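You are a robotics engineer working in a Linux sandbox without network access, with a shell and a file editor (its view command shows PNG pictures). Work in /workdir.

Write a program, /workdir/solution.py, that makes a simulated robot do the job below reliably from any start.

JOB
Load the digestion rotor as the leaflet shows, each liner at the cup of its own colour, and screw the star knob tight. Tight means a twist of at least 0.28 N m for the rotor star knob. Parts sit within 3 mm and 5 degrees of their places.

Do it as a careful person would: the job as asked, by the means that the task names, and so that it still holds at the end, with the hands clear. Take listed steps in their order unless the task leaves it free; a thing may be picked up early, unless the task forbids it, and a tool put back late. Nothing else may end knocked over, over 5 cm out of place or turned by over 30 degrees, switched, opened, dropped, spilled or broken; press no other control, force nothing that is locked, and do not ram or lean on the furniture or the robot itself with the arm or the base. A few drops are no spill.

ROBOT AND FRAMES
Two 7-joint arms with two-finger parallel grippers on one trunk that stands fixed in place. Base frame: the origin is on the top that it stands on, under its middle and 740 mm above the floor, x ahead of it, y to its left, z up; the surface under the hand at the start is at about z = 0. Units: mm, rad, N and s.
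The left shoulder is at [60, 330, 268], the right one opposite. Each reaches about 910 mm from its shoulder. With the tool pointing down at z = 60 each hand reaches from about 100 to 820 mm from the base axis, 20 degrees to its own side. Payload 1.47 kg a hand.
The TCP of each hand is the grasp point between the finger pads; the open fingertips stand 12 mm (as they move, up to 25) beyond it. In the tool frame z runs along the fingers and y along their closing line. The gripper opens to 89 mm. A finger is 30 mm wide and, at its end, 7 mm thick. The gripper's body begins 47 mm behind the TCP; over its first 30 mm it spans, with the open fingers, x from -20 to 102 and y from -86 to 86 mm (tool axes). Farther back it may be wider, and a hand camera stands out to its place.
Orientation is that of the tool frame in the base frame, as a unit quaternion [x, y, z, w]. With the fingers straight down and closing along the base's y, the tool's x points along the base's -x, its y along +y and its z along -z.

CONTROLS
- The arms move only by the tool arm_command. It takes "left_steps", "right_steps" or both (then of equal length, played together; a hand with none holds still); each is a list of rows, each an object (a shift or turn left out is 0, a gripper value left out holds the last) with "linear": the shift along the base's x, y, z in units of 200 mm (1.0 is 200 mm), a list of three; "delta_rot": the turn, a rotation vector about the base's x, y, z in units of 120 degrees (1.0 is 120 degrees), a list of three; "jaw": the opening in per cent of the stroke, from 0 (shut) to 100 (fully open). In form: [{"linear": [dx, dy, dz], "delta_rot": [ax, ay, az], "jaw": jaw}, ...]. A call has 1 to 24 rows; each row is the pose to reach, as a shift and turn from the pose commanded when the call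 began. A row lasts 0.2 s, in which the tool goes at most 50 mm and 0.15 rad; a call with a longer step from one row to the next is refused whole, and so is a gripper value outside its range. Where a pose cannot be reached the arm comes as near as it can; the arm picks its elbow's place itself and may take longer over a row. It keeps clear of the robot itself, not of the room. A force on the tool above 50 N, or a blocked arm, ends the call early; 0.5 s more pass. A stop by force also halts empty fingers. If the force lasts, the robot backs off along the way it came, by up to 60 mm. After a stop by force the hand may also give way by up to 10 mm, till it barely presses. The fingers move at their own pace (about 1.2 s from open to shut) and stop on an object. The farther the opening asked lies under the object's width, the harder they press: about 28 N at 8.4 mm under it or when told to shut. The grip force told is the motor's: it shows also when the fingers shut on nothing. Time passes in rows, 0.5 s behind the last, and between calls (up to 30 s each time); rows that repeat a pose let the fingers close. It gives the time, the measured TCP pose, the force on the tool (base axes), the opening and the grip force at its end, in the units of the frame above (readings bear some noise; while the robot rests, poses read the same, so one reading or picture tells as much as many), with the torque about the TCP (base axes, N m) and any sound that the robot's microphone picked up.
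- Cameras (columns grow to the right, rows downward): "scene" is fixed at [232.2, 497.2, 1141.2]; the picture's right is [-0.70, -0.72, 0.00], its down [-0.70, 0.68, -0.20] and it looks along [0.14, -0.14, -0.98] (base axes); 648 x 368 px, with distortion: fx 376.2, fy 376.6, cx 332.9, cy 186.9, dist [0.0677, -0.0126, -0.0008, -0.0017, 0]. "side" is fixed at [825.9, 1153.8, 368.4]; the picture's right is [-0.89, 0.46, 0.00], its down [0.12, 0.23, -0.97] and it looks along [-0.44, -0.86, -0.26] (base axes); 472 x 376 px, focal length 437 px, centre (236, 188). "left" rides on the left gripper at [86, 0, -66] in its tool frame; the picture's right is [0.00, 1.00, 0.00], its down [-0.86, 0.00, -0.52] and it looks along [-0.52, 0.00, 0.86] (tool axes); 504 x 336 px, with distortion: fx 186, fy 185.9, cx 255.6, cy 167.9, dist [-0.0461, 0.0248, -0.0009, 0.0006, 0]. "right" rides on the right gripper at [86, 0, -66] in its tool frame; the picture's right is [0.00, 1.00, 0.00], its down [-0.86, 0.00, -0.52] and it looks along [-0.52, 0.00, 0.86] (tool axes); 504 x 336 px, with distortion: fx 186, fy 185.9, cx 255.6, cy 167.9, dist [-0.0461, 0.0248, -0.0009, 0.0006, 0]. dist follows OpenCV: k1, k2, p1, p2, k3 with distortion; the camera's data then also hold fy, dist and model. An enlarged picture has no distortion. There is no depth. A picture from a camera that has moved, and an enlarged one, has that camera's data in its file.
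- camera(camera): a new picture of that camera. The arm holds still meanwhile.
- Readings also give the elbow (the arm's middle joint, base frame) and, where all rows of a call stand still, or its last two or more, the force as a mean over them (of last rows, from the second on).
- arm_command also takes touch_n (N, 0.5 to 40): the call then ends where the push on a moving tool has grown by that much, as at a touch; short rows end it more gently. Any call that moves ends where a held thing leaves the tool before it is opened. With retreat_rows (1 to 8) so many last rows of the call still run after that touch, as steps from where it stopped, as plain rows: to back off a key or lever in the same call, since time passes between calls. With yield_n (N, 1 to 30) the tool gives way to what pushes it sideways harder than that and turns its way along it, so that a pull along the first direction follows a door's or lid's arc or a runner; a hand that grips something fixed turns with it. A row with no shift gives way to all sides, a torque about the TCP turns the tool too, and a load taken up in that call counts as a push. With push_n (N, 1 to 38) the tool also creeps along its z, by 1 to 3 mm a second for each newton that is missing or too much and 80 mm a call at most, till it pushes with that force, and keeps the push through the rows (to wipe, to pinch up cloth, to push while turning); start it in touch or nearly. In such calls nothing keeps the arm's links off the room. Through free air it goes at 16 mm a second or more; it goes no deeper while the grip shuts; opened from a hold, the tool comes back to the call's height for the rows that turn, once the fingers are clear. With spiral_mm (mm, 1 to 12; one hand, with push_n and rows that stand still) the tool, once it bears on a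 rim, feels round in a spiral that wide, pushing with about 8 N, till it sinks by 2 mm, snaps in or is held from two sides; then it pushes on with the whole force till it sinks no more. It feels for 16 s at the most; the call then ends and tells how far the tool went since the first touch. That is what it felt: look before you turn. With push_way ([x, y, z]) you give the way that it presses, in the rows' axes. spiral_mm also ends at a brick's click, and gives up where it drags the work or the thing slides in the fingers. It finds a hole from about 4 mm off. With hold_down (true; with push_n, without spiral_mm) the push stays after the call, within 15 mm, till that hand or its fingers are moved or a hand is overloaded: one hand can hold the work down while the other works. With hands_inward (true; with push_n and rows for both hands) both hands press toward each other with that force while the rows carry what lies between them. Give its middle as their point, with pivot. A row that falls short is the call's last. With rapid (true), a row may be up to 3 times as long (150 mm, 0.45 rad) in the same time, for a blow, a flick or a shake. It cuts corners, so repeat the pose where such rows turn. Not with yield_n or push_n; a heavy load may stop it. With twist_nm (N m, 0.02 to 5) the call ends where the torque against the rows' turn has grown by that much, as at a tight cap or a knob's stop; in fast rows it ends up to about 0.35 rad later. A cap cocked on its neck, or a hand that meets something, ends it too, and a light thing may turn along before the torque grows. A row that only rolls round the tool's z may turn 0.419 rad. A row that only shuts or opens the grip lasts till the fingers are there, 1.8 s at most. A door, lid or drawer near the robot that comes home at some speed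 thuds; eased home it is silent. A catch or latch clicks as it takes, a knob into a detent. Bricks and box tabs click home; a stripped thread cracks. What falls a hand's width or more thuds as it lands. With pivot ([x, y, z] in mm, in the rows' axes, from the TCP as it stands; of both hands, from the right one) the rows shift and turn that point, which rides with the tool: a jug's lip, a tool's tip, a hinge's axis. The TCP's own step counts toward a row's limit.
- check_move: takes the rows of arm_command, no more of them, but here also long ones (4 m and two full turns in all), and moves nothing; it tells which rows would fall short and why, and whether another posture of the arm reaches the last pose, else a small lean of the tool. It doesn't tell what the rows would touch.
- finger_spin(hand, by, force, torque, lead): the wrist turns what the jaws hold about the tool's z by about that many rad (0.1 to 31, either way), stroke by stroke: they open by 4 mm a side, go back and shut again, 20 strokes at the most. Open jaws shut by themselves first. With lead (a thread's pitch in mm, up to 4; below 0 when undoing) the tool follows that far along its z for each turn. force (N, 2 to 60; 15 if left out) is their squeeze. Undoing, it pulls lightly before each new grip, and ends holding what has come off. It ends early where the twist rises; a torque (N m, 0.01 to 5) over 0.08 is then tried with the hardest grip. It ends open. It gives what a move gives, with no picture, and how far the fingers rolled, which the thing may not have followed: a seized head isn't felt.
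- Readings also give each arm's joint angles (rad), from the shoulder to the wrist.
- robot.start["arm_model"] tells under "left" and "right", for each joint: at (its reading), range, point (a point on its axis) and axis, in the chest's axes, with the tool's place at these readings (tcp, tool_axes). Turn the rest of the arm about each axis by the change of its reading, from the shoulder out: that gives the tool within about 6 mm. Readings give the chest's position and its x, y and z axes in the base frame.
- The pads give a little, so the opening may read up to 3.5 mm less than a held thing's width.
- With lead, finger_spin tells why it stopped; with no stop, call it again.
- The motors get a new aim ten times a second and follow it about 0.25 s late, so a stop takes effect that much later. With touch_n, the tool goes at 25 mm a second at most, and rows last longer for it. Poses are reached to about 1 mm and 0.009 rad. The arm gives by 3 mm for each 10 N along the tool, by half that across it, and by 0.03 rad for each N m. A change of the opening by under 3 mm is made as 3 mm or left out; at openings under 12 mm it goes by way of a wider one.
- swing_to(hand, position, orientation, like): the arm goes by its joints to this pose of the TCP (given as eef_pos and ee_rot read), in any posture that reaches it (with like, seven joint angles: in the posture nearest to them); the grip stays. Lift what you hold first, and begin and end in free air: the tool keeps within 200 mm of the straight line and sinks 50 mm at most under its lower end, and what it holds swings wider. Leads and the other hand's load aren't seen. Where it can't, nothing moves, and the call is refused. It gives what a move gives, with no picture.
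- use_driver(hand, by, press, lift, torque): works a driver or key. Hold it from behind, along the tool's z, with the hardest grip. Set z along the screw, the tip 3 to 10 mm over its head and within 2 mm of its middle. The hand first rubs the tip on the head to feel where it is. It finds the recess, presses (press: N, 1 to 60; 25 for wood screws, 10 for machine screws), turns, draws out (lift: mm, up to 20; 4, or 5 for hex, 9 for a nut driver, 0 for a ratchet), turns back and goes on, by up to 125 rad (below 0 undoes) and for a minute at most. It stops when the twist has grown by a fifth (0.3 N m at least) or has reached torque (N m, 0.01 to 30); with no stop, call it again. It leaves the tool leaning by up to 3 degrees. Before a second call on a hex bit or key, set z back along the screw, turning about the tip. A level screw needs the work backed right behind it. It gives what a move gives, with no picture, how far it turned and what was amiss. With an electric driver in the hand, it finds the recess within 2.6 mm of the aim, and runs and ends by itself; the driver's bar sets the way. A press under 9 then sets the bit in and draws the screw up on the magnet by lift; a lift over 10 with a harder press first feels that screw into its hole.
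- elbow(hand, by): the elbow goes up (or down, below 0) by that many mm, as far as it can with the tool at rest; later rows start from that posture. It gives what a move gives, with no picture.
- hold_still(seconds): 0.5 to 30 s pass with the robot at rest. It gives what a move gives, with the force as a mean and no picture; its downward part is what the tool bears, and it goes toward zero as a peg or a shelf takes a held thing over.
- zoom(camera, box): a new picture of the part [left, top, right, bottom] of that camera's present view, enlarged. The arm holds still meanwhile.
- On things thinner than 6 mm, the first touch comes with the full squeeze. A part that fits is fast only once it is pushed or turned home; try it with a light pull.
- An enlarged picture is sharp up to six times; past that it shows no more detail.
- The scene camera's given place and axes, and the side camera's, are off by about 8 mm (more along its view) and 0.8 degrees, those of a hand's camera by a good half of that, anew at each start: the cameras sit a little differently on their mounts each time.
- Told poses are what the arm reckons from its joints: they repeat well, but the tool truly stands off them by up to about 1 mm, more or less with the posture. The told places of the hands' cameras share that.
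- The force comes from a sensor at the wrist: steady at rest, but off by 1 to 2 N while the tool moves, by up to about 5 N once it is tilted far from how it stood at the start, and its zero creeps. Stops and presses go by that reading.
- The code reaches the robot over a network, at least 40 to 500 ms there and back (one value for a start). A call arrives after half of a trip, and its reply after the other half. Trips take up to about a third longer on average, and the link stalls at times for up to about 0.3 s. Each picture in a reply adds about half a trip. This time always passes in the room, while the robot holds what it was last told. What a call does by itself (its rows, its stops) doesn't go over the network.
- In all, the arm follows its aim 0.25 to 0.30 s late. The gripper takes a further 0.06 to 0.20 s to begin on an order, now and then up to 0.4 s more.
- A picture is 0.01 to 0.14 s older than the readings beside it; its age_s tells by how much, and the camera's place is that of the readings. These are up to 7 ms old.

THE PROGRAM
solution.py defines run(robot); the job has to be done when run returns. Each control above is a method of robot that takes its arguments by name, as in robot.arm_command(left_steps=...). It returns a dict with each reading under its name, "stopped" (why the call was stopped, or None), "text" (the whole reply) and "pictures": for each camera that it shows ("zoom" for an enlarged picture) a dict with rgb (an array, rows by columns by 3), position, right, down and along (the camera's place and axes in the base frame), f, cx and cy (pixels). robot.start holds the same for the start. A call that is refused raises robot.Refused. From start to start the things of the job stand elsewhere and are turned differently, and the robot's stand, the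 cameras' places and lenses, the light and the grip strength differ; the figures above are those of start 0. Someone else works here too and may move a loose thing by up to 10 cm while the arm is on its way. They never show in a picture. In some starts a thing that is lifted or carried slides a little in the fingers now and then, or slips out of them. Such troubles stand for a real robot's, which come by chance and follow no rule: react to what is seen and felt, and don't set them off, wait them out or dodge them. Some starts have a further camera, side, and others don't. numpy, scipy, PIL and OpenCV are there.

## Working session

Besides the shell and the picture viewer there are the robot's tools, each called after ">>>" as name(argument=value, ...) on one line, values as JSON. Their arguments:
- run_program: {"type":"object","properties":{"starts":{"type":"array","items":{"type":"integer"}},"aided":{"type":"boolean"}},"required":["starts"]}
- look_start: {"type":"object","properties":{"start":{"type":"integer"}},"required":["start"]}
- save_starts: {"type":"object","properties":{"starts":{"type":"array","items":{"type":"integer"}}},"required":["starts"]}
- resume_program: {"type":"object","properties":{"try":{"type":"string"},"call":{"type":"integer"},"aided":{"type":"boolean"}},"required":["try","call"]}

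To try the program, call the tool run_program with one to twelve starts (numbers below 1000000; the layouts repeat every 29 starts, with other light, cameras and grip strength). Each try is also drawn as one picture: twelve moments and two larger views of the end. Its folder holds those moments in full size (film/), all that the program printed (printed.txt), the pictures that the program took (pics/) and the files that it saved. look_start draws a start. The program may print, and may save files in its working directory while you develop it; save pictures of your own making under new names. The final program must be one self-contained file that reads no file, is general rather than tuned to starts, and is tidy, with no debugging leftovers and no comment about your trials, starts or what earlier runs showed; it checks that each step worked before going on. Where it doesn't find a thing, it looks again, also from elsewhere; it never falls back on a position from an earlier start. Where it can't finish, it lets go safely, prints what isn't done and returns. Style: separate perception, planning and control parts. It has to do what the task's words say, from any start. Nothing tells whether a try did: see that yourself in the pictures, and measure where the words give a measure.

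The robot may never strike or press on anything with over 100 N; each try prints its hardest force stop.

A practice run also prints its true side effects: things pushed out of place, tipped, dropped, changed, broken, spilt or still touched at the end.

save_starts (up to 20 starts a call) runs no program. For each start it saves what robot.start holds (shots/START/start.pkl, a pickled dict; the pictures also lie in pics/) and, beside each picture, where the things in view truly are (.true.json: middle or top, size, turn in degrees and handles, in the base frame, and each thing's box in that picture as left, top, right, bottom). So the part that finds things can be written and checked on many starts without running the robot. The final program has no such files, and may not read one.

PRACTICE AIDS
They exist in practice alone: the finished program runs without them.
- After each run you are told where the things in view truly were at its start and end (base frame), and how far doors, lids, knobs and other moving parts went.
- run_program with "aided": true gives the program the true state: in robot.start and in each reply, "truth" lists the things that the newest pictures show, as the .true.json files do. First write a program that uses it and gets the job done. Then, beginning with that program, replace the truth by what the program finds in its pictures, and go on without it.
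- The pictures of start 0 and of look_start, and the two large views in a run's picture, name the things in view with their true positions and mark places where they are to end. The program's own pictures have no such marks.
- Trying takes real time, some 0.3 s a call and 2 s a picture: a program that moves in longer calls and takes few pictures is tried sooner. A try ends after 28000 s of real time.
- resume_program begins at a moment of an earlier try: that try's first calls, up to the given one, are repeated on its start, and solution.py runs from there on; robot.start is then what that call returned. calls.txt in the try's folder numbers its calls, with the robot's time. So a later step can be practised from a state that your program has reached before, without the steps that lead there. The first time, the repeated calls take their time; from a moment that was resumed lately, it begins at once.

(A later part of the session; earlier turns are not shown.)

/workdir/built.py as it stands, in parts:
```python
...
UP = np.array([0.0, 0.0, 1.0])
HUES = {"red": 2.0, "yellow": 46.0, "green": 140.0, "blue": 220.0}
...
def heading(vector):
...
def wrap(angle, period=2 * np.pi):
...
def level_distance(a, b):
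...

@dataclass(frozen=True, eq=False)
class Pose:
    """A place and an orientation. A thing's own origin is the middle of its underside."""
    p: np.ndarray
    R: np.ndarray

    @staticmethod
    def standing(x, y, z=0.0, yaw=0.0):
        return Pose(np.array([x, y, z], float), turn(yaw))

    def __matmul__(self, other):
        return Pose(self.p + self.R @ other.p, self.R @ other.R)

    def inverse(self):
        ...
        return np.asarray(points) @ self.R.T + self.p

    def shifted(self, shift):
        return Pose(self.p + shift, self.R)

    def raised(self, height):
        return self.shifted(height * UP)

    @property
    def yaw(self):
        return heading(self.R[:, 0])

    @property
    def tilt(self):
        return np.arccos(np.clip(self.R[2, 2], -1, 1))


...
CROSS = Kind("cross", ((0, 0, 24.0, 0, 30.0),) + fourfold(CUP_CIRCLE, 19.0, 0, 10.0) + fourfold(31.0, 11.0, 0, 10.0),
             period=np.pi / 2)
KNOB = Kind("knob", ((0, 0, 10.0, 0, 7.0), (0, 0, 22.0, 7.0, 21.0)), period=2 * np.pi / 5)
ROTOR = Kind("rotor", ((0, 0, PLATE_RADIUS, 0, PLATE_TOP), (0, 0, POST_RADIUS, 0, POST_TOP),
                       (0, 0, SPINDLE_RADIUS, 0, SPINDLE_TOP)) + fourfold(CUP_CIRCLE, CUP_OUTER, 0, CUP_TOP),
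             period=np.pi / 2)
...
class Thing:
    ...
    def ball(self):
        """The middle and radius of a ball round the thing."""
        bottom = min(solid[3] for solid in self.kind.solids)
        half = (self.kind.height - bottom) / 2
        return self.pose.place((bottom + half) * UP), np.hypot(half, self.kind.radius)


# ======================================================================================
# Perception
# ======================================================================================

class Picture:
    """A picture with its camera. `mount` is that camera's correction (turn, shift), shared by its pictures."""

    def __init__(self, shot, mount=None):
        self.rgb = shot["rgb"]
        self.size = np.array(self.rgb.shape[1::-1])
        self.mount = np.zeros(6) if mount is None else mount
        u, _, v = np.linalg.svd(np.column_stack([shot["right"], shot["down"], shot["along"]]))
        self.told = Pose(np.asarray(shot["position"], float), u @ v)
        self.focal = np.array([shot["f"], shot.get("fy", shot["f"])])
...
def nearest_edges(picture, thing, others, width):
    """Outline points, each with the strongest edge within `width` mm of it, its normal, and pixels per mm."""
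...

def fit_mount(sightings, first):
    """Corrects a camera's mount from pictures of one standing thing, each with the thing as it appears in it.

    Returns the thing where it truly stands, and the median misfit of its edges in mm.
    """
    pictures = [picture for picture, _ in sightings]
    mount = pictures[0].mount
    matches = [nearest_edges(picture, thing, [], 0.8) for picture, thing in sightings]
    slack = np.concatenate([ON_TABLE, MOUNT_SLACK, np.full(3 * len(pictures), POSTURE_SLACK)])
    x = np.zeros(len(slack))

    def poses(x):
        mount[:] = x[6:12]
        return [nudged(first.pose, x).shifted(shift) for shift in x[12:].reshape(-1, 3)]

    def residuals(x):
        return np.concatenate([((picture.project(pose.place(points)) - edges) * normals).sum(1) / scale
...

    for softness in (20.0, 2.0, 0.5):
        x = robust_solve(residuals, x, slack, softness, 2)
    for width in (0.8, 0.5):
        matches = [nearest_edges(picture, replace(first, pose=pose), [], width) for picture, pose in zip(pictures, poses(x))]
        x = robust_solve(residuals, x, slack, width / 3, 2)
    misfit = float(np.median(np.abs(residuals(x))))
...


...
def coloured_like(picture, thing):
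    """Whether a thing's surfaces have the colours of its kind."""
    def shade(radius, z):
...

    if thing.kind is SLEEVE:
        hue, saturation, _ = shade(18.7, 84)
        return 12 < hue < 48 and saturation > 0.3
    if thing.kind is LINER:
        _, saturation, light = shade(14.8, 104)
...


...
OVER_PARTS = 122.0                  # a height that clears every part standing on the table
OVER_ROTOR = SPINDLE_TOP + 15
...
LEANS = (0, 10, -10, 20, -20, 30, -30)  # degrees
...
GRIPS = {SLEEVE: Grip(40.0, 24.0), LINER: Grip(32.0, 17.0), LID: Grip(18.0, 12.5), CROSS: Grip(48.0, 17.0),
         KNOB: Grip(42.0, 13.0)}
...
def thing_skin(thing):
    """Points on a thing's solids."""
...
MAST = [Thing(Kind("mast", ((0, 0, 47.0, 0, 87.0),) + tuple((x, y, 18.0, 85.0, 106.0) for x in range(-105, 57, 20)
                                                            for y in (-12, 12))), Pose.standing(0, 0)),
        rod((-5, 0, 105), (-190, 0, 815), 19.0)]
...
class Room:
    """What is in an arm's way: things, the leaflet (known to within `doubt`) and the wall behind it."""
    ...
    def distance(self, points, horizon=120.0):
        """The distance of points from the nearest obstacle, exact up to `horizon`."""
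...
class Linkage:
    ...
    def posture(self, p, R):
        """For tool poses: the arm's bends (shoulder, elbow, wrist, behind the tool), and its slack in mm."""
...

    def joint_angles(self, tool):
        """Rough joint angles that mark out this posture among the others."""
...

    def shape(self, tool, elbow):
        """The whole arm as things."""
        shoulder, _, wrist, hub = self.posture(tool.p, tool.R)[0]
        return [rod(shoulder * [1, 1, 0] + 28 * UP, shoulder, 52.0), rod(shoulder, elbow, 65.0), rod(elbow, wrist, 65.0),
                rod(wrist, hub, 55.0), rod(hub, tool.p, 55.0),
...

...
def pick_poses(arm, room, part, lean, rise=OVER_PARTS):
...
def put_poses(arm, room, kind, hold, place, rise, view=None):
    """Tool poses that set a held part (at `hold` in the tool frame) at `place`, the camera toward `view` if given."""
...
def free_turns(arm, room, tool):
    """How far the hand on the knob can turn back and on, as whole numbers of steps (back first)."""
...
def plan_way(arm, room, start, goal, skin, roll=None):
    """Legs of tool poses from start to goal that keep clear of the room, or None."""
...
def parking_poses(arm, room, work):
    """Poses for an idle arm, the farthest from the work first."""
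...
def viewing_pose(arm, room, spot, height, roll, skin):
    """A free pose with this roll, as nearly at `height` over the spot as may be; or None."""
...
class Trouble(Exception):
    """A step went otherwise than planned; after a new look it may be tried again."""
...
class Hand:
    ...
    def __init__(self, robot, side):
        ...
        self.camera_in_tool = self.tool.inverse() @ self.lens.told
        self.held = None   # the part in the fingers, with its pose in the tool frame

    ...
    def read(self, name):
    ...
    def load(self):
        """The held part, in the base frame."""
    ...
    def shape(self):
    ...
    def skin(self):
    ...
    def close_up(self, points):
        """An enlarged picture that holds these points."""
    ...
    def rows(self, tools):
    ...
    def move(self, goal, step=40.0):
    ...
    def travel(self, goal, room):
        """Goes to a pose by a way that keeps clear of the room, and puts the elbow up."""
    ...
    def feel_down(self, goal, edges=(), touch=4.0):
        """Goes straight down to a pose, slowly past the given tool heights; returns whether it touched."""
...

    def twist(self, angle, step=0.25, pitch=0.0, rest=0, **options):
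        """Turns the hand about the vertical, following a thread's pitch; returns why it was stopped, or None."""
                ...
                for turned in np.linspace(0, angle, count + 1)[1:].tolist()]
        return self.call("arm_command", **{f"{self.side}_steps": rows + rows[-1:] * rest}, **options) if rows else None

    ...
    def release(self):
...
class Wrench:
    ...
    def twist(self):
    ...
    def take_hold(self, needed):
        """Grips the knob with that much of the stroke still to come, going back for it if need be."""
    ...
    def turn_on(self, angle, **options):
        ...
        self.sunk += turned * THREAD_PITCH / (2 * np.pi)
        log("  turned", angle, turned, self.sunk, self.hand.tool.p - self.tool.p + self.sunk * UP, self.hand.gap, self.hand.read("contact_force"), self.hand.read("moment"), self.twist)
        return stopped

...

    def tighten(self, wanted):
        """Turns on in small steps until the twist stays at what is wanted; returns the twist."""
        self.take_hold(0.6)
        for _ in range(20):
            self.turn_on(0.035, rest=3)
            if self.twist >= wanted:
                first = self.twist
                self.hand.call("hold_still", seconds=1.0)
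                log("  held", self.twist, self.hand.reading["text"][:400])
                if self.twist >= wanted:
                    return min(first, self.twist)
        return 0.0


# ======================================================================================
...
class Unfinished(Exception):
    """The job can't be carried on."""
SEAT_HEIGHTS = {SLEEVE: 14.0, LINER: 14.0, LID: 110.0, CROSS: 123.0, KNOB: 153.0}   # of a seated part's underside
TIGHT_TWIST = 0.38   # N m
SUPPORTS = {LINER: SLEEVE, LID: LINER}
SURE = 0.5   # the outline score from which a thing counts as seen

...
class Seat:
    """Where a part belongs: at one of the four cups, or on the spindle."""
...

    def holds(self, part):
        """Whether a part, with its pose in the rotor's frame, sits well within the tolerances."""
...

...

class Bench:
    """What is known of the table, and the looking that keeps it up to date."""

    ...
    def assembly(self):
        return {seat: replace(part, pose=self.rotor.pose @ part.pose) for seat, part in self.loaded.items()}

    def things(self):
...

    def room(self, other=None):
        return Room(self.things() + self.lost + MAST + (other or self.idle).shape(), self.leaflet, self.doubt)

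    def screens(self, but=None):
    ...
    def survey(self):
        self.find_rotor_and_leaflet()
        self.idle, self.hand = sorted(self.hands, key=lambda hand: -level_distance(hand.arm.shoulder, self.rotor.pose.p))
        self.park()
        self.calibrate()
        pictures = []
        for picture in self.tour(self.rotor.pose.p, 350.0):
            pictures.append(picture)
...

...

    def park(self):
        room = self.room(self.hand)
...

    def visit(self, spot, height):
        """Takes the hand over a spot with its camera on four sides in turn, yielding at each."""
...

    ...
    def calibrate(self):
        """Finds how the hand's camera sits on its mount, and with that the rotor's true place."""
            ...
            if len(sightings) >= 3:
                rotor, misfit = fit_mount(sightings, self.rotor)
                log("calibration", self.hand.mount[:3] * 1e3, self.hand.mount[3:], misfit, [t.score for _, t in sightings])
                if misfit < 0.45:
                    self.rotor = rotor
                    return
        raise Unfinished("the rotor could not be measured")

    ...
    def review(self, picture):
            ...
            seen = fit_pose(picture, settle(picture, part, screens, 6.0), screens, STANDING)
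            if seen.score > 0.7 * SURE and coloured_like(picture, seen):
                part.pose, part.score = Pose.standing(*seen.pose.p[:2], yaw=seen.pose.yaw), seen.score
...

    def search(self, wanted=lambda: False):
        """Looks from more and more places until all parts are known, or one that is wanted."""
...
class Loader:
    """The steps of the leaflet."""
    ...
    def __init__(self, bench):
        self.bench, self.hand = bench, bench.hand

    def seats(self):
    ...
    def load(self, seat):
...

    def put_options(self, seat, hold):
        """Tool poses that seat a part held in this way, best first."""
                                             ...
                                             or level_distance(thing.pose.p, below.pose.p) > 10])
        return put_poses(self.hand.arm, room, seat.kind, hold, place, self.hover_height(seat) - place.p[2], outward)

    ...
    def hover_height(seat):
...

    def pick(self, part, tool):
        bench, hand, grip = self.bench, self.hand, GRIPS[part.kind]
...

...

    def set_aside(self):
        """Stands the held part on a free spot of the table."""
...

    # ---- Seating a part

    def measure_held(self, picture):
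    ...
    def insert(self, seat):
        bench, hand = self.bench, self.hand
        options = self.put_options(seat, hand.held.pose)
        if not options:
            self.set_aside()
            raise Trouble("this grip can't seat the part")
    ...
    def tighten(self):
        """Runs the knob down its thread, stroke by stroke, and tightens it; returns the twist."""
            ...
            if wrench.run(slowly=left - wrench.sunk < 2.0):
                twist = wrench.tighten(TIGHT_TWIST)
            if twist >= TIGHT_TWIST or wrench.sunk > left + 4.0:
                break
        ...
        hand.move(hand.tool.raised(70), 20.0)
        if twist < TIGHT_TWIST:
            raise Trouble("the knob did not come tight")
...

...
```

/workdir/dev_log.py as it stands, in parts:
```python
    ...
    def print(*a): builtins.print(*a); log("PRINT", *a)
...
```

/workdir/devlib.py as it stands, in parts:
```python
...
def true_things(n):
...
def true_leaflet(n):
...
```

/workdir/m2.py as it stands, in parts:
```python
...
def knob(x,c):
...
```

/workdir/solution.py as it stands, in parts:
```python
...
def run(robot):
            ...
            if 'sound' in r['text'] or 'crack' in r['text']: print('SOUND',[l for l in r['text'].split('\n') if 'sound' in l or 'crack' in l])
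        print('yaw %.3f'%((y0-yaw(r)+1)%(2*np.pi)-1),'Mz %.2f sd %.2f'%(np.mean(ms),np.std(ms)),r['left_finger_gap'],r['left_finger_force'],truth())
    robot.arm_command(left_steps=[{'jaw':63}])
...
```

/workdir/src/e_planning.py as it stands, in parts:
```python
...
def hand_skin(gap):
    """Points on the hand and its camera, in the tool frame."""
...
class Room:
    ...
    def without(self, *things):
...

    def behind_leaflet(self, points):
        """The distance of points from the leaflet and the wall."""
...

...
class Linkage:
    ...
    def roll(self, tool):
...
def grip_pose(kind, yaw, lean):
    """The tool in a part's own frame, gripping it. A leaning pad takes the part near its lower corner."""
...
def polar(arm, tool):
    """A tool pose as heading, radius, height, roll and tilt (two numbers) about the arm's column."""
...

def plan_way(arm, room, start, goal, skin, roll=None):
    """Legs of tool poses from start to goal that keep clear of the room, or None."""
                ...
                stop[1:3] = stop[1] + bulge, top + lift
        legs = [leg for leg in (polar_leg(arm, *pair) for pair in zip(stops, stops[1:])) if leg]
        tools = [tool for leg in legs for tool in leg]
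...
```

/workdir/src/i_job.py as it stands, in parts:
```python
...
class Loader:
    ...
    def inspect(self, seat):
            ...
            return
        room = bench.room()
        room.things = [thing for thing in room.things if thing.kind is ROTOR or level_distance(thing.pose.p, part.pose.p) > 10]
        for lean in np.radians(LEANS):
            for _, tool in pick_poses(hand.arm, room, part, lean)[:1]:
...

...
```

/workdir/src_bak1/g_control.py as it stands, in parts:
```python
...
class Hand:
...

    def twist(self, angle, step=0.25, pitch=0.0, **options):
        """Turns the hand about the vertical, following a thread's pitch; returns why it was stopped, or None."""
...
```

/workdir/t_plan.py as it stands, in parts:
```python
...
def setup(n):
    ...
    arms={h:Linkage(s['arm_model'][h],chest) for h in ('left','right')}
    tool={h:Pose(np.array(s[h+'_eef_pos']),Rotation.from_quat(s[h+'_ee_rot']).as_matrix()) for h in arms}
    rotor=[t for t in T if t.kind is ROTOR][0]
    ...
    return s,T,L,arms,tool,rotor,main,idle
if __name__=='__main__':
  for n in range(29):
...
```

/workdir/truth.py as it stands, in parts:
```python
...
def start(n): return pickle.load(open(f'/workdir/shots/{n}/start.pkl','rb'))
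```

View /workdir/view/a.png

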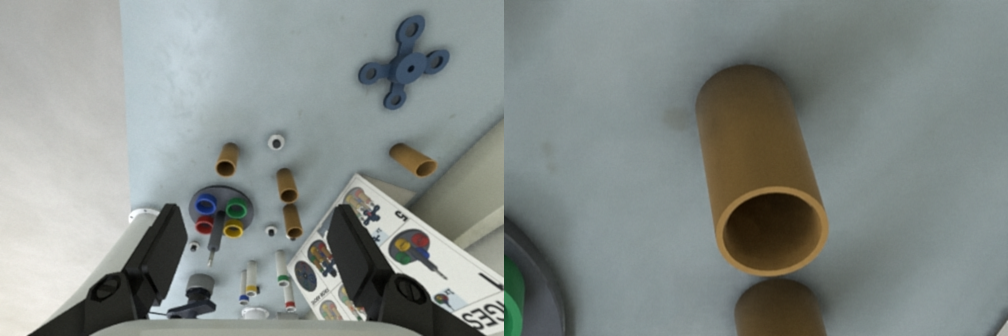

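```bash
cd /workdir; python3 - <<'EOF'
p='src/c_outline.py'
s=open(p).read()
s=s.replace('''        hue, saturation, _ = shade(18.7, 84)
        return 12 < hue < 48 and saturation > 0.3
''','''        return any(12 < hue < 48 and saturation > 0.3 for hue, saturation, _ in (shade(18.7, 84), shade(15.0, 84)))
''')
s=s.replace('''def fit_mount(sightings, first):
    """Corrects a camera's mount from pictures of one standing thing, each with the thing as it appears in it.
''','''def fit_mount(sightings, first, riders):
    """Corrects a camera's mount from pictures of one standing thing, each with the thing as it appears in it.
''')
s=s.replace('''    Returns the thing where it truly stands, and''','''    `riders` are the things on it, in its frame. Returns the thing where it truly stands, and''')
s=s.replace("matches = [nearest_edges(picture, thing, [], 0.8) for picture, thing in sightings]","matches = [nearest_edges(picture, thing, carried(thing.pose, riders), 0.8) for picture, thing in sightings]")
s=s.replace('''        matches = [nearest_edges(picture, replace(first, pose=pose), [], width) for picture, pose in zip(pictures, poses(x))]
''','''        matches = [nearest_edges(picture, replace(first, pose=pose), carried(pose, riders), width)
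                   for picture, pose in zip(pictures, poses(x))]
''')
open(p,'w').write(s)

p='src/a_head.py'
s=open(p).read()
s=s.replace('''        return self.pose.place((bottom + half) * UP), np.hypot(half, self.kind.radius)
''','''        return self.pose.place((bottom + half) * UP), np.hypot(half, self.kind.radius)


def carried(frame, things):
    """Things with poses in some frame, now in the frame that this one is given in."""
    return [replace(thing, pose=frame @ thing.pose) for thing in things]
''')
open(p,'w').write(s)

p='src/g_control.py'
s=open(p).read()
old=s[s.index("    def tighten(self, wanted):"):]
new='''    def tighten(self, wanted):
        """Turns on in small steps until the twist is what is wanted; returns the greatest twist.

        A single reading chatters while the pads are loaded, so the twist is the mean of the last few.
        """
        self.take_hold(0.9)
        readings, best = [], 0.0
        while best < wanted and len(readings) < (55 if best > 0.15 else 30):
            self.turn_on(0.016)
            readings.append(self.twist)
            best = max(best, sum(readings[-7:]) / 7)
        log("  tight", best, len(readings), np.array(readings[-14:]))
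        return best
'''
s=s.replace(old,new)
s=s.replace('''        log("  turned", angle,''','''        if angle > 0.02: log("  turned", angle,''')
s=s.replace('''    def twist(self, angle, step=0.25, pitch=0.0, rest=0, **options):''','''    def twist(self, angle, step=0.25, pitch=0.0, **options):''')
s=s.replace("rows + rows[-1:] * rest}","rows}")
s=s.replace('''        self.held = None   # the part''','''        self.calibrated = False
        self.held = None   # the part''')
open(p,'w').write(s)

p='src/e_planning.py'
s=open(p).read()
s=s.replace('''    def shape(self, tool, elbow):
        """The whole arm as things."""
        shoulder, _, wrist, hub = self.posture(tool.p, tool.R)[0]
''','''    def shape(self, tool, elbow=None):
        """The whole arm as things."""
        shoulder, planned, wrist, hub = self.posture(tool.p, tool.R)[0]
        elbow = planned if elbow is None else elbow
''')
old=s[s.index("    def joint_angles(self, tool):"):s.index("    def shape(self, tool")]
s=s.replace(old,"")
open(p,'w').write(s)

p='src/i_job.py'
s=open(p).read()
s=s.replace("TIGHT_TWIST = 0.38   # N m","AIMED_TWIST, LEAST_TWIST = 0.43, 0.34   # N m, both with a margin over the 0.28 that is asked")
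s=s.replace('''                twist = wrench.tighten(TIGHT_TWIST)
            if twist >= TIGHT_TWIST or wrench.sunk > left + 4.0:''','''                twist = wrench.tighten(AIMED_TWIST)
            if twist >= LEAST_TWIST or wrench.sunk > left + 4.0:''')
s=s.replace("if twist < TIGHT_TWIST:","if twist < LEAST_TWIST:")
s=s.replace('''        return {seat: replace(part, pose=self.rotor.pose @ part.pose) for seat, part in self.loaded.items()}
''','''        return dict(zip(self.loaded, carried(self.rotor.pose, self.loaded.values())))
''')
s=s.replace('''    def room(self, other=None):
        return Room(self.things() + self.lost + MAST + (other or self.idle).shape(), self.leaflet, self.doubt)
''','''    def room(self, other_arm=None):
        """What is in the way of the working arm, or of the idle one if the other arm's shape is given."""
        other_arm = self.idle.shape() if other_arm is None else other_arm
        return Room(self.things() + self.lost + MAST + other_arm, self.leaflet, self.doubt)

    def room_for(self, hand):
        """What will be in a hand's way once it is the working one."""
        return self.room() if hand is self.hand else self.room(self.hand.arm.shape(self.berths(self.hand)[0]))

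    def berths(self, hand):
        return parking_poses(hand.arm, self.room([]), self.rotor.pose.p)
''')
old=s[s.index("        self.idle, self.hand = sorted("):s.index("        pictures = []\n        for picture in self.tour")]
new='''        self.hands.sort(key=lambda hand: level_distance(hand.arm.shoulder, self.rotor.pose.p))
        self.take_over(self.hands[0])
'''
s=s.replace(old,new)
old=s[s.index("    def park(self):"):s.index("    def visit(self")]
new='''    def take_over(self, hand):
        """Makes a hand the working one, with the other arm parked."""
        self.hand, self.idle = sorted(self.hands, key=lambda other: other is not hand)
        for goal in self.berths(self.idle)[:12]:
            with suppress(Trouble):
                self.idle.travel(goal, self.room(hand.shape()))
                break
        if not hand.calibrated:
            self.calibrate()

'''
s=s.replace(old,new)
s=s.replace("rotor, misfit = fit_mount(sightings, self.rotor)","rotor, misfit = fit_mount(sightings, self.rotor, self.loaded.values())")
s=s.replace('''                    self.rotor = rotor
                    return
''','''                    self.rotor, self.hand.calibrated = rotor, True
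                    return
''')
s=s.replace("if seen.score > 0.7 * SURE and coloured_like(picture, seen):","if seen.score > 1.4 * SURE or seen.score > 0.7 * SURE and coloured_like(picture, seen):")

s=s.replace('''        self.bench, self.hand = bench, bench.hand
''','''        self.bench = bench

    @property
    def hand(self):
        return self.bench.hand
''')
old=s[s.index("    def put_options(self"):s.index("    def pick(self, part, tool):")]
new='''    def put_options(self, hand, room, seat, hold):
        """Tool poses at which a hand seats a part held in this way, best first."""
        rotor = self.bench.rotor.pose
        place = rotor @ seat.pose
        outward = None if seat.cup is None else heading(place.p - rotor.p)
        return put_poses(hand.arm, room, seat.kind, hold, place, seat.hover - place.p[2], outward)

    def plans(self, hand, seat, parts):
        """Ways for a hand to take one of these parts for a seat."""
        plans, room = [], self.bench.room_for(hand)
        for lean in np.radians(LEANS):
            for part in parts:
                for worth, tool in pick_poses(hand.arm, room, part, lean)[:3 if part.kind is CROSS else 1]:
                    puts = [] if lean and part.kind is KNOB else self.put_options(hand, room, seat, tool.inverse() @ part.pose)
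                    worth = (min(worth, puts[0][0]) if puts else worth - 30) - 12 * abs(lean)
                    plans.append(Plan(worth, hand, part, tool, bool(puts)))
            if any(plan.worth > 11 - 12 * abs(lean) for plan in plans):
                break
        return plans

    def best_plan(self, seat, parts):
        """The best way to take one of these parts, with the arm nearer to the rotor if that does well; or None."""
        plans = []
        for hand in self.bench.hands:
            if not any(plan.worth > GOOD_PLAN for plan in plans):
                plans += self.plans(hand, seat, parts)
        return max(plans, key=lambda plan: plan.worth, default=None)

    def fetch(self, seat):
        """Takes a part for a seat, setting it aside first where no grip would do for both taking and seating."""
        bench = self.bench
        for _ in range(3):
            bench.search(lambda: any(map(seat.takes, bench.loose)))
            parts = list(filter(seat.takes, bench.loose))
            if not parts:
                raise Unfinished(f"no part was found for the {seat}")
            plan = self.best_plan(seat, parts)
            if plan is None:
                raise Unfinished(f"the part for the {seat} is out of reach")
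            log("choice", plan.hand.side, plan.worth, plan.direct)
            if plan.hand is not self.hand:
                bench.take_over(plan.hand)
            self.pick(plan.part, plan.tool)
            if plan.direct:
                return
            self.set_aside(seat)
        raise Trouble("no grip was found that can seat the part")

'''
s=s.replace(old,new)
s=s.replace("self.hover_height(seat)","seat.hover")
s=s.replace('''    def holds(self, part):''','''    @property
    def hover(self):
        """The height at which the part's underside is carried over the rotor."""
        return max(OVER_ROTOR, self.rim + (55 if self.kind is CROSS else 35))

    def holds(self, part):''')
s=s.replace('''class Bench:
''','''@dataclass
class Plan:
    """How a part is to be taken."""
    worth: float
    hand: Hand
    part: Thing
    tool: Pose
    direct: bool   # whether this grip can also seat it


class Bench:
''')
s=s.replace('''SURE = 0.5 ''','''GOOD_PLAN = 4.0   # the worth from which no better plan is looked for
SURE = 0.5 ''')
old=s[s.index("    def set_aside(self):"):s.index("    # ---- Seating a part")]
new='''    def free_spot(self, seat):
        """A tool pose that stands the held part on the table, where a better grip is to be had if there is such a spot."""
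        bench, hand = self.bench, self.hand
        kind, room = hand.held.kind, bench.room()
        spots = np.array([(a + b) / 2 for a, b in itertools.combinations_with_replacement(bench.table, 2)]) * [1, 1, 0]
        worth = np.minimum(room.distance(spots + 10 * UP) - kind.radius, 70)
        worth -= 0.2 * np.maximum(np.abs(level_distance(spots, hand.arm.shoulder) - 390) - 120, 0)
        tried, tools = [], []
        for spot in spots[np.argsort(-worth)]:
            if len(tried) < 15 and all(level_distance(spot, other) > 50 for other in tried):
                tried.append(spot)
                for _, tool in put_poses(hand.arm, room, kind, hand.held.pose, Pose.standing(*spot[:2]), OVER_PARTS)[:1]:
                    tools.append(tool)
                    plan = self.best_plan(seat, carried(tool, [hand.held]))
                    if plan is not None and plan.direct:
                        return tool
        if not tools:
            raise Unfinished(f"there is no free spot to set the {kind.name} down")
        return tools[0]

    def set_aside(self, seat):
        """Stands the held part on the table."""
        bench, hand = self.bench, self.hand
        tool = self.free_spot(seat)
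        place = tool @ hand.held.pose
        hand.travel(tool.raised(OVER_PARTS), bench.room())
        self.measure_held(hand.close_up(thing_skin(hand.load)))
        tool = place @ hand.held.pose.inverse()
        hand.move(tool.raised(15), 25.0)
        hand.feel_down(tool.raised(-4), [tool.p[2]])
        bench.loose.append(replace(hand.held, pose=Pose.standing(*place.p[:2], yaw=place.yaw)))
        hand.release()
        hand.move(tool.raised(OVER_PARTS), 30.0)

'''
s=s.replace(old,new)
s=s.replace('''        options = self.put_options(seat, hand.held.pose)
        if not options:
            self.set_aside()''','''        options = self.put_options(hand, bench.room(), seat, hand.held.pose)
        if not options:
            self.set_aside(seat)''')
open(p,'w').write(s)
EOF
cat > t_seq.py <<'EOF'
from devlib import *
import built,time,sys
built.log=lambda *a:None
class Fake:
    def __init__(s,n): s.start=start(n)
def set_tool(h,tool):
    h.reading=dict(h.reading); h.reading[h.side+'_eef_pos']=tool.p; h.reading[h.side+'_ee_rot']=Rotation.from_matrix(tool.R).as_quat(); h.reading[h.side+'_elbow']=h.arm.posture(tool.p,tool.R)[0][1]
def bench_of(n,noise=1.0):
    rng=np.random.default_rng(n)
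    s=start(n)
    for k,v in s['pictures'].items(): pass
    b=Bench(Fake(n)); T=true_things(n)
    for t in T: t.pose=t.pose.shifted(np.append(rng.normal(0,noise,2),0))
    b.rotor=[t for t in T if t.kind is ROTOR][0]; b.loose=[t for t in T if t.kind is not ROTOR]; b.leaflet=true_leaflet(n); b.doubt=6; b.colours=list(HUES); b.table=[t.pose.p for t in b.loose]
    b.hands.sort(key=lambda hand: level_distance(hand.arm.shoulder, b.rotor.pose.p))
    return b
def take(b,h):
    b.hand,b.idle=sorted(b.hands,key=lambda o:o is not h); set_tool(b.idle,b.berths(b.idle)[0])
def way(b,goal):
    h=b.hand; w=plan_way(h.arm,b.room(),h.tool,goal,h.skin()); set_tool(h,goal); return '' if w is not None else '!NOWAY'
if __name__=='__main__':
  for n in (map(int,sys.argv[1:]) if len(sys.argv)>1 else range(29)):
    if n==24: continue
    t0=time.time(); b=bench_of(n); take(b,b.hands[0]); L=Loader(b); out=[]
    set_tool(b.hand,viewing_pose(b.hand.arm,b.room(),b.rotor.pose.p,350,0,b.hand.skin()))
    for seat in L.seats():
        for i in range(3):
            plan=L.best_plan(seat,list(filter(seat.takes,b.loose)))
            if plan is None: out.append(f'{seat.kind.name}:NONE'); break
            if plan.hand is not b.hand: take(b,plan.hand)
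            h=b.hand; h.reading[h.side+'_finger_gap']=GRIPS[seat.kind].width+14
            w=way(b,plan.tool.raised(OVER_PARTS))
            lean=round(np.degrees(np.arccos(-plan.tool.R[2,2])))
            b.loose.remove(plan.part); h.held=replace(plan.part,pose=plan.tool.inverse()@plan.part.pose); h.reading[h.side+'_finger_gap']=GRIPS[seat.kind].width
            if plan.direct:
                o=L.put_options(h,b.room(),seat,h.held.pose)
                w+=way(b,o[0][1].raised(seat.hover-seat.pose.p[2]))
            else:
                tool=L.free_spot(seat); w+=way(b,tool.raised(OVER_PARTS)); b.loose.append(carried(tool,[h.held])[0])
            if h is not b.hands[0] or plan.worth<7 or w or lean>10: out.append(f'{seat.kind.name}:{"" if h is b.hands[0] else "OTHER "}{plan.worth:.0f} l{lean}{"" if plan.direct else " relay"}{w}')
            h.held=None
            if plan.direct: b.loaded[seat]=replace(plan.part,pose=seat.pose); break
    room=b.room(); knob=b.assembly()[Seat(KNOB)] if Seat(KNOB) in b.loaded else None
    if knob:
        room.things=[t for t in room.things if t.kind is not KNOB]; g=pick_poses(b.hand.arm,room,knob,0.,70.)
        out.append(str(g and free_turns(b.hand.arm,room,g[0][1])))
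    print(n,out,'%.0fs'%(time.time()-t0),flush=True)
EOF
python3 -c "import build;build.load()"; (python3 t_seq.py $(seq 0 13) > view/s1.txt 2>&1 &  sleep 3; python3 t_seq.py $(seq 14 28) > view/s2.txt 2>&1; wait); cat view/s1.txt view/s2.txt
```

```text
0 ['liner:6 l0', 'liner:5 l0', 'liner:7 l0', 'liner:7 l0', 'lid:6 l20', '[4, -3]'] 11s
1 ['liner:7 l0', 'liner:7 l0', 'liner:6 l0', 'liner:5 l0', 'lid:5 l20', '[4, -3]'] 9s
2 ['liner:7 l0', 'liner:7 l0', 'liner:6 l0', 'liner:OTHER 5 l10!NOWAY', 'lid:5 l20', '[4, -3]'] 10s
3 ['liner:7 l0', 'liner:7 l0', 'liner:6 l0', 'liner:5 l0', 'lid:5 l20', '[4, -3]'] 10s
4 ['sleeve:OTHER 14 l0', 'liner:OTHER 4 l10', 'liner:7 l0', 'liner:7 l0', 'liner:5 l10', '[3, -4]'] 16s
5 ['sleeve:OTHER 4 l30!NOWAY!NOWAY', 'liner:7 l0', 'liner:5 l10', 'liner:OTHER 6 l0', 'liner:7 l0', 'lid:6 l20', '[3, -3]'] 12s
6 ['sleeve:9 l20', 'sleeve:-1 l30', 'liner:7 l0', 'liner:5 l0', 'liner:5 l0', 'liner:7 l0', 'lid:7 l20', '[3, -3]'] 8s
7 ['liner:7 l0', 'liner:7 l0', 'liner:6 l0', 'liner:5 l0', 'lid:6 l20', 'lid:5 l20', '[4, -3]'] 9s
8 ['sleeve:10 l20', 'liner:7 l0', 'liner:7 l0', 'liner:6 l0', 'liner:5 l0', 'lid:5 l10', '[4, -3]'] 9s
9 ['sleeve:6 l0', 'liner:7 l0', 'liner:7 l0', 'liner:6 l0', 'liner:4 l0', '[3, -4]'] 11s
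10 ['sleeve:6 l30', 'sleeve:7 l30', 'liner:7 l0', 'liner:7 l0', 'liner:3 l10', 'liner:3 l10', '[3, -4]'] 10s
11 ['liner:7 l0', 'liner:7 l0', 'liner:6 l0', 'liner:5 l0', 'lid:6 l20', 'lid:5 l20', '[4, -3]'] 9s
12 ['sleeve:OTHER 13 l0!NOWAY', 'liner:7 l0', 'liner:6 l0', 'liner:OTHER 6 l0!NOWAY', 'liner:7 l0', 'lid:6 l10', 'lid:6 l20', '[3, -3]'] 11s
13 ['sleeve:OTHER 17 l0!NOWAY', 'sleeve:8 l20', 'liner:7 l0', 'liner:OTHER 7 l0', 'liner:OTHER 5 l0', 'liner:7 l0', '[3, -3]'] 15s
14 ['sleeve:11 l20', 'liner:7 l0', 'liner:7 l0', 'liner:5 l0', 'liner:6 l0', '[4, -3]'] 10s
15 ['liner:7 l0', 'liner:7 l0', 'liner:6 l0', 'liner:5 l0', '[3, -3]'] 9s
16 ['liner:6 l10', 'liner:6 l0', 'liner:5 l0', 'lid:4 l20', '[4, -3]'] 9s
17 ['liner:6 l0', 'liner:5 l0', 'liner:7 l0', 'liner:7 l0', '[4, -3]'] 12s
18 ['liner:7 l0', 'liner:5 l0', 'liner:5 l0', 'lid:7 l20', 'knob:OTHER 12 l0!NOWAY', '[3, -4]'] 9s
19 ['liner:7 l0', 'liner:7 l0', 'liner:6 l0', 'liner:5 l0', 'lid:OTHER 6 l20!NOWAY', '[4, -3]'] 10s
20 ['liner:7 l0', 'liner:3 l20', 'liner:6 l0', 'liner:5 l0', 'lid:5 l20', 'knob:OTHER -16 l10 relay!NOWAY', '[3, -3]'] 10s
21 ['sleeve:12 l20', 'sleeve:10 l20', 'liner:6 l0', 'liner:7 l0', 'liner:7 l0', 'liner:5 l0', '[3, -3]'] 10s
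22 ['liner:7 l0', 'liner:7 l0', 'liner:5 l0', 'liner:5 l0', 'lid:5 l20', '[3, -3]'] 9s
23 ['liner:7 l0', 'liner:7 l0', 'liner:6 l0', 'liner:5 l0', 'lid:OTHER 6 l10!NOWAY', '[4, -3]'] 10s
25 ['liner:5 l0', 'liner:7 l0', 'liner:7 l0', 'liner:5 l10', '[3, -3]'] 12s
26 ['sleeve:9 l20', 'liner:7 l0', 'liner:6 l0', 'liner:5 l0', 'knob:-26 l10 relay', '[4, -3]'] 11s
27 ['sleeve:-13 l0 relay', 'sleeve:OTHER 7 l20!NOWAY', 'liner:7 l0', 'liner:5 l10', 'liner:OTHER 4 l0', 'liner:7 l0', '[3, -3]'] 15s
28 ['liner:7 l0', 'liner:7 l0', 'liner:6 l0', 'liner:5 l0', 'lid:5 l20', '[3, -3]'] 8s
```

```bash
cd /workdir; python3 - <<'EOF'
p='src/e_planning.py'
s=open(p).read()
old=s[s.index("def plan_way("):s.index("        legs = [leg for leg in (polar_leg")]
new='''def detours(a, b):
    """Lists of stops that lead from one polar pose to another, the plainest first."""
    def by_way_of(radii, lift, slant=0.0):
        stops = [a + slant * (b - a), b + slant * (a - b)]
        for stop, radius in zip(stops, radii):
            stop[1:3] = radius, max(a[2], b[2]) + lift
        return [a, *stops, b]

    yield [a, b]
    for lift, bulge, slant in sorted(itertools.product((0, 40, 90, 160), (0, 70, -70, 150, -150), (0.0, 0.25)),
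                                     key=lambda detour: detour[0] + abs(detour[1]) + 100 * detour[2]):
        yield by_way_of((a[1] + bulge, b[1] + bulge), lift, slant)
    for lift, radius in itertools.product((0, 70, 150), (min(a[1], b[1]), 350, 230)):
        yield by_way_of((radius, radius), lift)


def plan_way(arm, room, start, goal, skin, roll=None):
    """Legs of tool poses from start to goal that keep clear of the room, or None."""
    a, b = polar(arm, start), polar(arm, goal)
    if roll is not None:
        a[3] = roll + wrap(a[3] - roll)
    margins, slacks = arm.margins(room, [start, goal], skin)
    best, best_cost = None, np.inf
    for stops in detours(a, b):
'''
s=s.replace(old,new)
s=s.replace('''    def behind_leaflet(self, points):''','''    def cleared(self, spot, *kinds):
        """The room without the things of these kinds that stand at a spot."""
        return self.without(*(thing for thing in self.things if thing.kind in kinds and level_distance(thing.pose.p, spot) < 10))

    def behind_leaflet(self, points):''')
open(p,'w').write(s)
p='src/i_job.py'
s=open(p).read()
s=s.replace("return put_poses(hand.arm, room, seat.kind, hold, place, seat.hover - place.p[2], outward)","return put_poses(hand.arm, room.cleared(place.p, SLEEVE, LINER), seat.kind, hold, place, seat.hover - place.p[2], outward)")
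s=s.replace('''        room = bench.room()
        room.things = [thing for thing in room.things if thing.kind is ROTOR or level_distance(thing.pose.p, part.pose.p) > 10]
''','''        room = bench.room().cleared(part.pose.p, SLEEVE, LINER, part.kind)
''')
s=s.replace('''        room = bench.room()
        room.things = [thing for thing in room.things if thing.kind is not KNOB]
''','''        room = bench.room().cleared(knob.pose.p, KNOB)
''')
open(p,'w').write(s)
EOF
python3 -c "import build;build.load()"; (python3 t_seq.py $(seq 0 13) > view/s1.txt 2>&1 &  sleep 3; python3 t_seq.py $(seq 14 28) > view/s2.txt 2>&1; wait); cat view/s1.txt view/s2.txt
cat > t_6.py <<'EOF'
from t_seq import *
b=bench_of(6,0); take(b,b.hands[0]); o=b.hands[1]; room=b.room_for(o)
part=min(b.loose,key=lambda t:level_distance(t.pose.p,b.hand.arm.shoulder)); b.loose=[t for t in b.loose if t.kind is not SLEEVE or t is part]; room=b.room_for(o)
print(polar(b.hand.arm,b.berths(b.hand)[0]))
for lean in (0,10,20,30,-20,-30):
    best=[]
    for yaw in np.arange(24)*np.pi/12:
        tool=part.pose@grip_pose(SLEEVE,yaw,np.radians(lean)); tools=[tool.raised(h) for h in np.linspace(0,122,5)]
        m,sl=o.arm.margins(room.without(part),tools,hand_skin(54))
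        if sl.min()>0:
            per=[(round(o.arm.margins(replace(room,things=[t]),tools,hand_skin(54))[0].min()),t.kind.name,t.pose.p.round().tolist()) for t in room.without(part).things]
            best.append((round(m.min()),round(o.arm.roll(tool),1),min(per)))
    print(lean,sorted(best)[-2:])
EOF
python3 t_6.py
```

```text
0 ['lid:12 l20', '[4, -3]'] 6s
1 ['lid:11 l20', '[4, -3]'] 5s
2 ['lid:10 l20', '[4, -3]'] 5s
3 ['lid:11 l20', '[4, -3]'] 6s
4 ['sleeve:OTHER 14 l0', '[3, -4]'] 9s
5 ['sleeve:OTHER 4 l30', 'liner:5 l10', 'lid:12 l20', '[3, -3]'] 7s
6 ['sleeve:9 l20', 'sleeve:-1 l30', 'lid:12 l20', '[3, -3]'] 5s
7 ['lid:12 l20', 'lid:11 l20', '[4, -3]'] 6s
8 ['sleeve:10 l20', 'lid:11 l20', '[4, -3]'] 5s
9 ['sleeve:6 l0', '[3, -4]'] 6s
10 ['sleeve:6 l30', 'sleeve:7 l30', '[3, -4]'] 6s
11 ['lid:12 l20', 'lid:11 l20', '[4, -3]'] 5s
12 ['sleeve:OTHER 13 l0', 'liner:5 l10', 'lid:13 l20', '[3, -3]'] 6s
13 ['sleeve:OTHER 17 l0', 'sleeve:8 l20', '[3, -3]'] 8s
14 ['sleeve:11 l20', '[4, -3]'] 5s
15 ['[3, -3]'] 5s
16 ['lid:11 l20', '[4, -3]'] 5s
17 ['[4, -3]'] 6s
18 ['lid:12 l20', 'knob:OTHER 12 l0', '[3, -4]'] 5s
19 ['lid:5 l30', '[4, -3]'] 5s
20 ['liner:11 l20', 'lid:11 l20', 'knob:OTHER -16 l10 relay!NOWAY', '[3, -3]'] 6s
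21 ['sleeve:12 l20', 'sleeve:10 l20', '[3, -3]'] 5s
22 ['lid:11 l20', '[3, -3]'] 5s
23 ['lid:9 l30', '[4, -3]'] 6s
25 ['[3, -3]'] 6s
26 ['sleeve:9 l20', 'knob:-26 l10 relay', '[4, -3]'] 5s
27 ['sleeve:-13 l0 relay', 'sleeve:OTHER 7 l20', 'liner:5 l10', '[3, -3]'] 9s
28 ['lid:10 l20', '[3, -3]'] 4s
[  1.4 190.  570.    0.    0.    0.    0. ]
0 [(-65, np.float64(1.9), (-65, 'rod', [60.0, 330.0, 268.0])), (-65, np.float64(2.2), (-65, 'rod', [60.0, 330.0, 268.0]))]
10 [(-30, np.float64(-2.2), (-30, 'rod', [60.0, 330.0, 268.0])), (-28, np.float64(-2.5), (-28, 'rod', [60.0, 330.0, 268.0]))]
20 [(-13, np.float64(-2.2), (-13, 'rod', [60.0, 330.0, 268.0])), (-10, np.float64(-2.5), (-10, 'rod', [60.0, 330.0, 268.0]))]
30 [(1, np.float64(-2.0), (1, 'rod', [60.0, 330.0, 268.0])), (5, np.float64(-2.2), (5, 'rod', [60.0, 330.0, 268.0]))]
-20 [(-29, np.float64(-0.2), (-29, 'rod', [60.0, 330.0, 268.0])), (-24, np.float64(-0.4), (-24, 'rod', [60.0, 330.0, 268.0]))]
-30 [(-31, np.float64(-0.9), (-31, 'rod', [60.0, 330.0, 268.0])), (-27, np.float64(1.7), (-27, 'rod', [60.0, 330.0, 268.0]))]
```

```bash
cd /workdir; cat > t_6.py <<'EOF'
from t_seq import *
def why(n,kind,pick):
  b=bench_of(n,0); take(b,b.hands[0])
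  part=pick(b); order=list(KIT); b.loose=[t for t in b.loose if order.index(t.kind)>order.index(kind) or t is part]
  for o in b.hands:
    room=b.room_for(o); print(n,o.side,part.pose.p)
    for lean in (0,10,20,30,40,-10,-20,-30):
        best=[]
        for yaw in (KNOB_STEP*(np.arange(10)+.5) if kind is KNOB else np.arange(24)*np.pi/12):
            tool=part.pose@grip_pose(kind,yaw,np.radians(lean)); tools=[tool.raised(h) for h in np.linspace(0,122,5)]
            g=round(GRIPS[kind].width+14)
            m,sl=o.arm.margins(room.without(part),tools,hand_skin(g))
            if sl.min()>0:
                per=[(round(o.arm.margins(replace(room,things=[t]),tools,hand_skin(g))[0].min()),t.kind.name,t.pose.p.round().tolist()) for t in room.without(part).things]
                best.append((round(m.min()),int(m.argmin()),round(sl.min()),round(float(o.arm.roll(tool)),1),round(o.arm.margins(replace(room,things=[]),tools,hand_skin(g))[0].min()),min(per)))
        if best: print('  ',lean,sorted(best)[-1:])
why(6,SLEEVE,lambda b:min(b.loose,key=lambda t:level_distance(t.pose.p,b.hand.arm.shoulder)))
for n in (20,26): why(n,KNOB,lambda b:[t for t in b.loose if t.kind is KNOB][0])
EOF
python3 t_6.py
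```

```text
6 left [ 94. 245.   0.]
   30 [(3, 0, 25, -0.1, 3, (3, 'cross', [248.0, 680.0, 0.0]))]
   40 [(4, 0, 62, -0.1, 4, (4, 'cross', [248.0, 680.0, 0.0]))]
6 right [ 94. 245.   0.]
   0 [(-65, 4, 101, 1.7, 366, (-65, 'rod', [60.0, 330.0, 268.0]))]
   10 [(-28, 4, 0, -2.5, 349, (-28, 'rod', [60.0, 330.0, 268.0]))]
   20 [(-10, 4, 30, -2.5, 336, (-10, 'rod', [60.0, 330.0, 268.0]))]
   30 [(5, 4, 21, -2.2, 304, (5, 'rod', [60.0, 330.0, 268.0]))]
   40 [(3, 4, 34, -2.0, 274, (3, 'rod', [60.0, 330.0, 28.0]))]
   -10 [(-35, 4, 95, 1.4, 364, (-35, 'rod', [60.0, 330.0, 268.0]))]
   -20 [(-24, 4, 18, -0.4, 352, (-24, 'rod', [60.0, 330.0, 268.0]))]
   -30 [(-27, 4, 49, 1.7, 335, (-27, 'rod', [60.0, 330.0, 268.0]))]
20 left [60. 71.  0.]
   0 [(-5, 0, 27, 2.1, 119, (-5, 'mast', [0.0, 0.0, 0.0]))]
   10 [(0, 0, 9, 2.1, 111, (0, 'mast', [0.0, 0.0, 0.0]))]
   20 [(-9, 0, 45, 1.5, 116, (-9, 'mast', [0.0, 0.0, 0.0]))]
   30 [(-6, 0, 56, 1.5, 119, (-6, 'mast', [0.0, 0.0, 0.0]))]
   40 [(-3, 1, 68, 1.5, 121, (-3, 'mast', [0.0, 0.0, 0.0]))]
   -10 [(-8, 1, 9, -1.0, 111, (-8, 'rod', [-5.0, 0.0, 105.0]))]
   -20 [(-9, 0, 11, -1.7, 116, (-9, 'mast', [0.0, 0.0, 0.0]))]
20 right [60. 71.  0.]
   0 [(1, 0, 41, -0.4, 124, (1, 'mast', [0.0, 0.0, 0.0]))]
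   10 [(15, 0, 81, -0.4, 124, (15, 'mast', [0.0, 0.0, 0.0]))]
   20 [(20, 2, 112, -0.4, 124, (20, 'mast', [0.0, 0.0, 0.0]))]
   30 [(19, 2, 133, -0.4, 124, (19, 'mast', [0.0, 0.0, 0.0]))]
   40 [(10, 0, 124, -0.4, 124, (10, 'rod', [60.0, 330.0, 268.0]))]
   -10 [(-8, 1, 7, 2.1, 124, (-8, 'rod', [-5.0, 0.0, 105.0]))]
   -20 [(-9, 0, 41, 1.5, 124, (-9, 'mast', [0.0, 0.0, 0.0]))]
   -30 [(-6, 0, 11, 1.5, 124, (-6, 'mast', [0.0, 0.0, 0.0]))]
26 left [ 65. -58.   0.]
   0 [(-5, 0, 38, 0.8, 139, (-5, 'mast', [0.0, 0.0, 0.0]))]
   10 [(3, 0, 81, 0.1, 163, (3, 'mast', [0.0, 0.0, 0.0]))]
   20 [(4, 0, 113, 0.1, 161, (4, 'mast', [0.0, 0.0, 0.0]))]
   30 [(4, 0, 135, 0.1, 149, (4, 'mast', [0.0, 0.0, 0.0]))]
   40 [(1, 2, 129, 0.8, 108, (1, 'mast', [0.0, 0.0, 0.0]))]
   -10 [(-10, 2, 49, -1.7, 166, (-10, 'mast', [0.0, 0.0, 0.0]))]
   -20 [(-6, 2, 19, -1.7, 161, (-6, 'mast', [0.0, 0.0, 0.0]))]
   -30 [(-48, 0, 14, 1.4, 166, (-48, 'rod', [-5.0, 0.0, 105.0]))]
26 right [ 65. -58.   0.]
   0 [(-5, 0, 12, -2.3, 83, (-5, 'mast', [0.0, 0.0, 0.0]))]
   10 [(-10, 2, 25, -1.7, 94, (-10, 'mast', [0.0, 0.0, 0.0]))]
   20 [(-6, 2, 27, -1.7, 113, (-6, 'mast', [0.0, 0.0, 0.0]))]
   30 [(-10, 2, 33, -1.7, 106, (-10, 'mast', [0.0, 0.0, 0.0]))]
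   40 [(-8, 2, 41, -1.7, 92, (-8, 'mast', [0.0, 0.0, 0.0]))]
   -10 [(-10, 2, 25, 1.4, 94, (-10, 'mast', [0.0, 0.0, 0.0]))]
   -20 [(-6, 2, 27, 1.4, 113, (-6, 'mast', [0.0, 0.0, 0.0]))]
```

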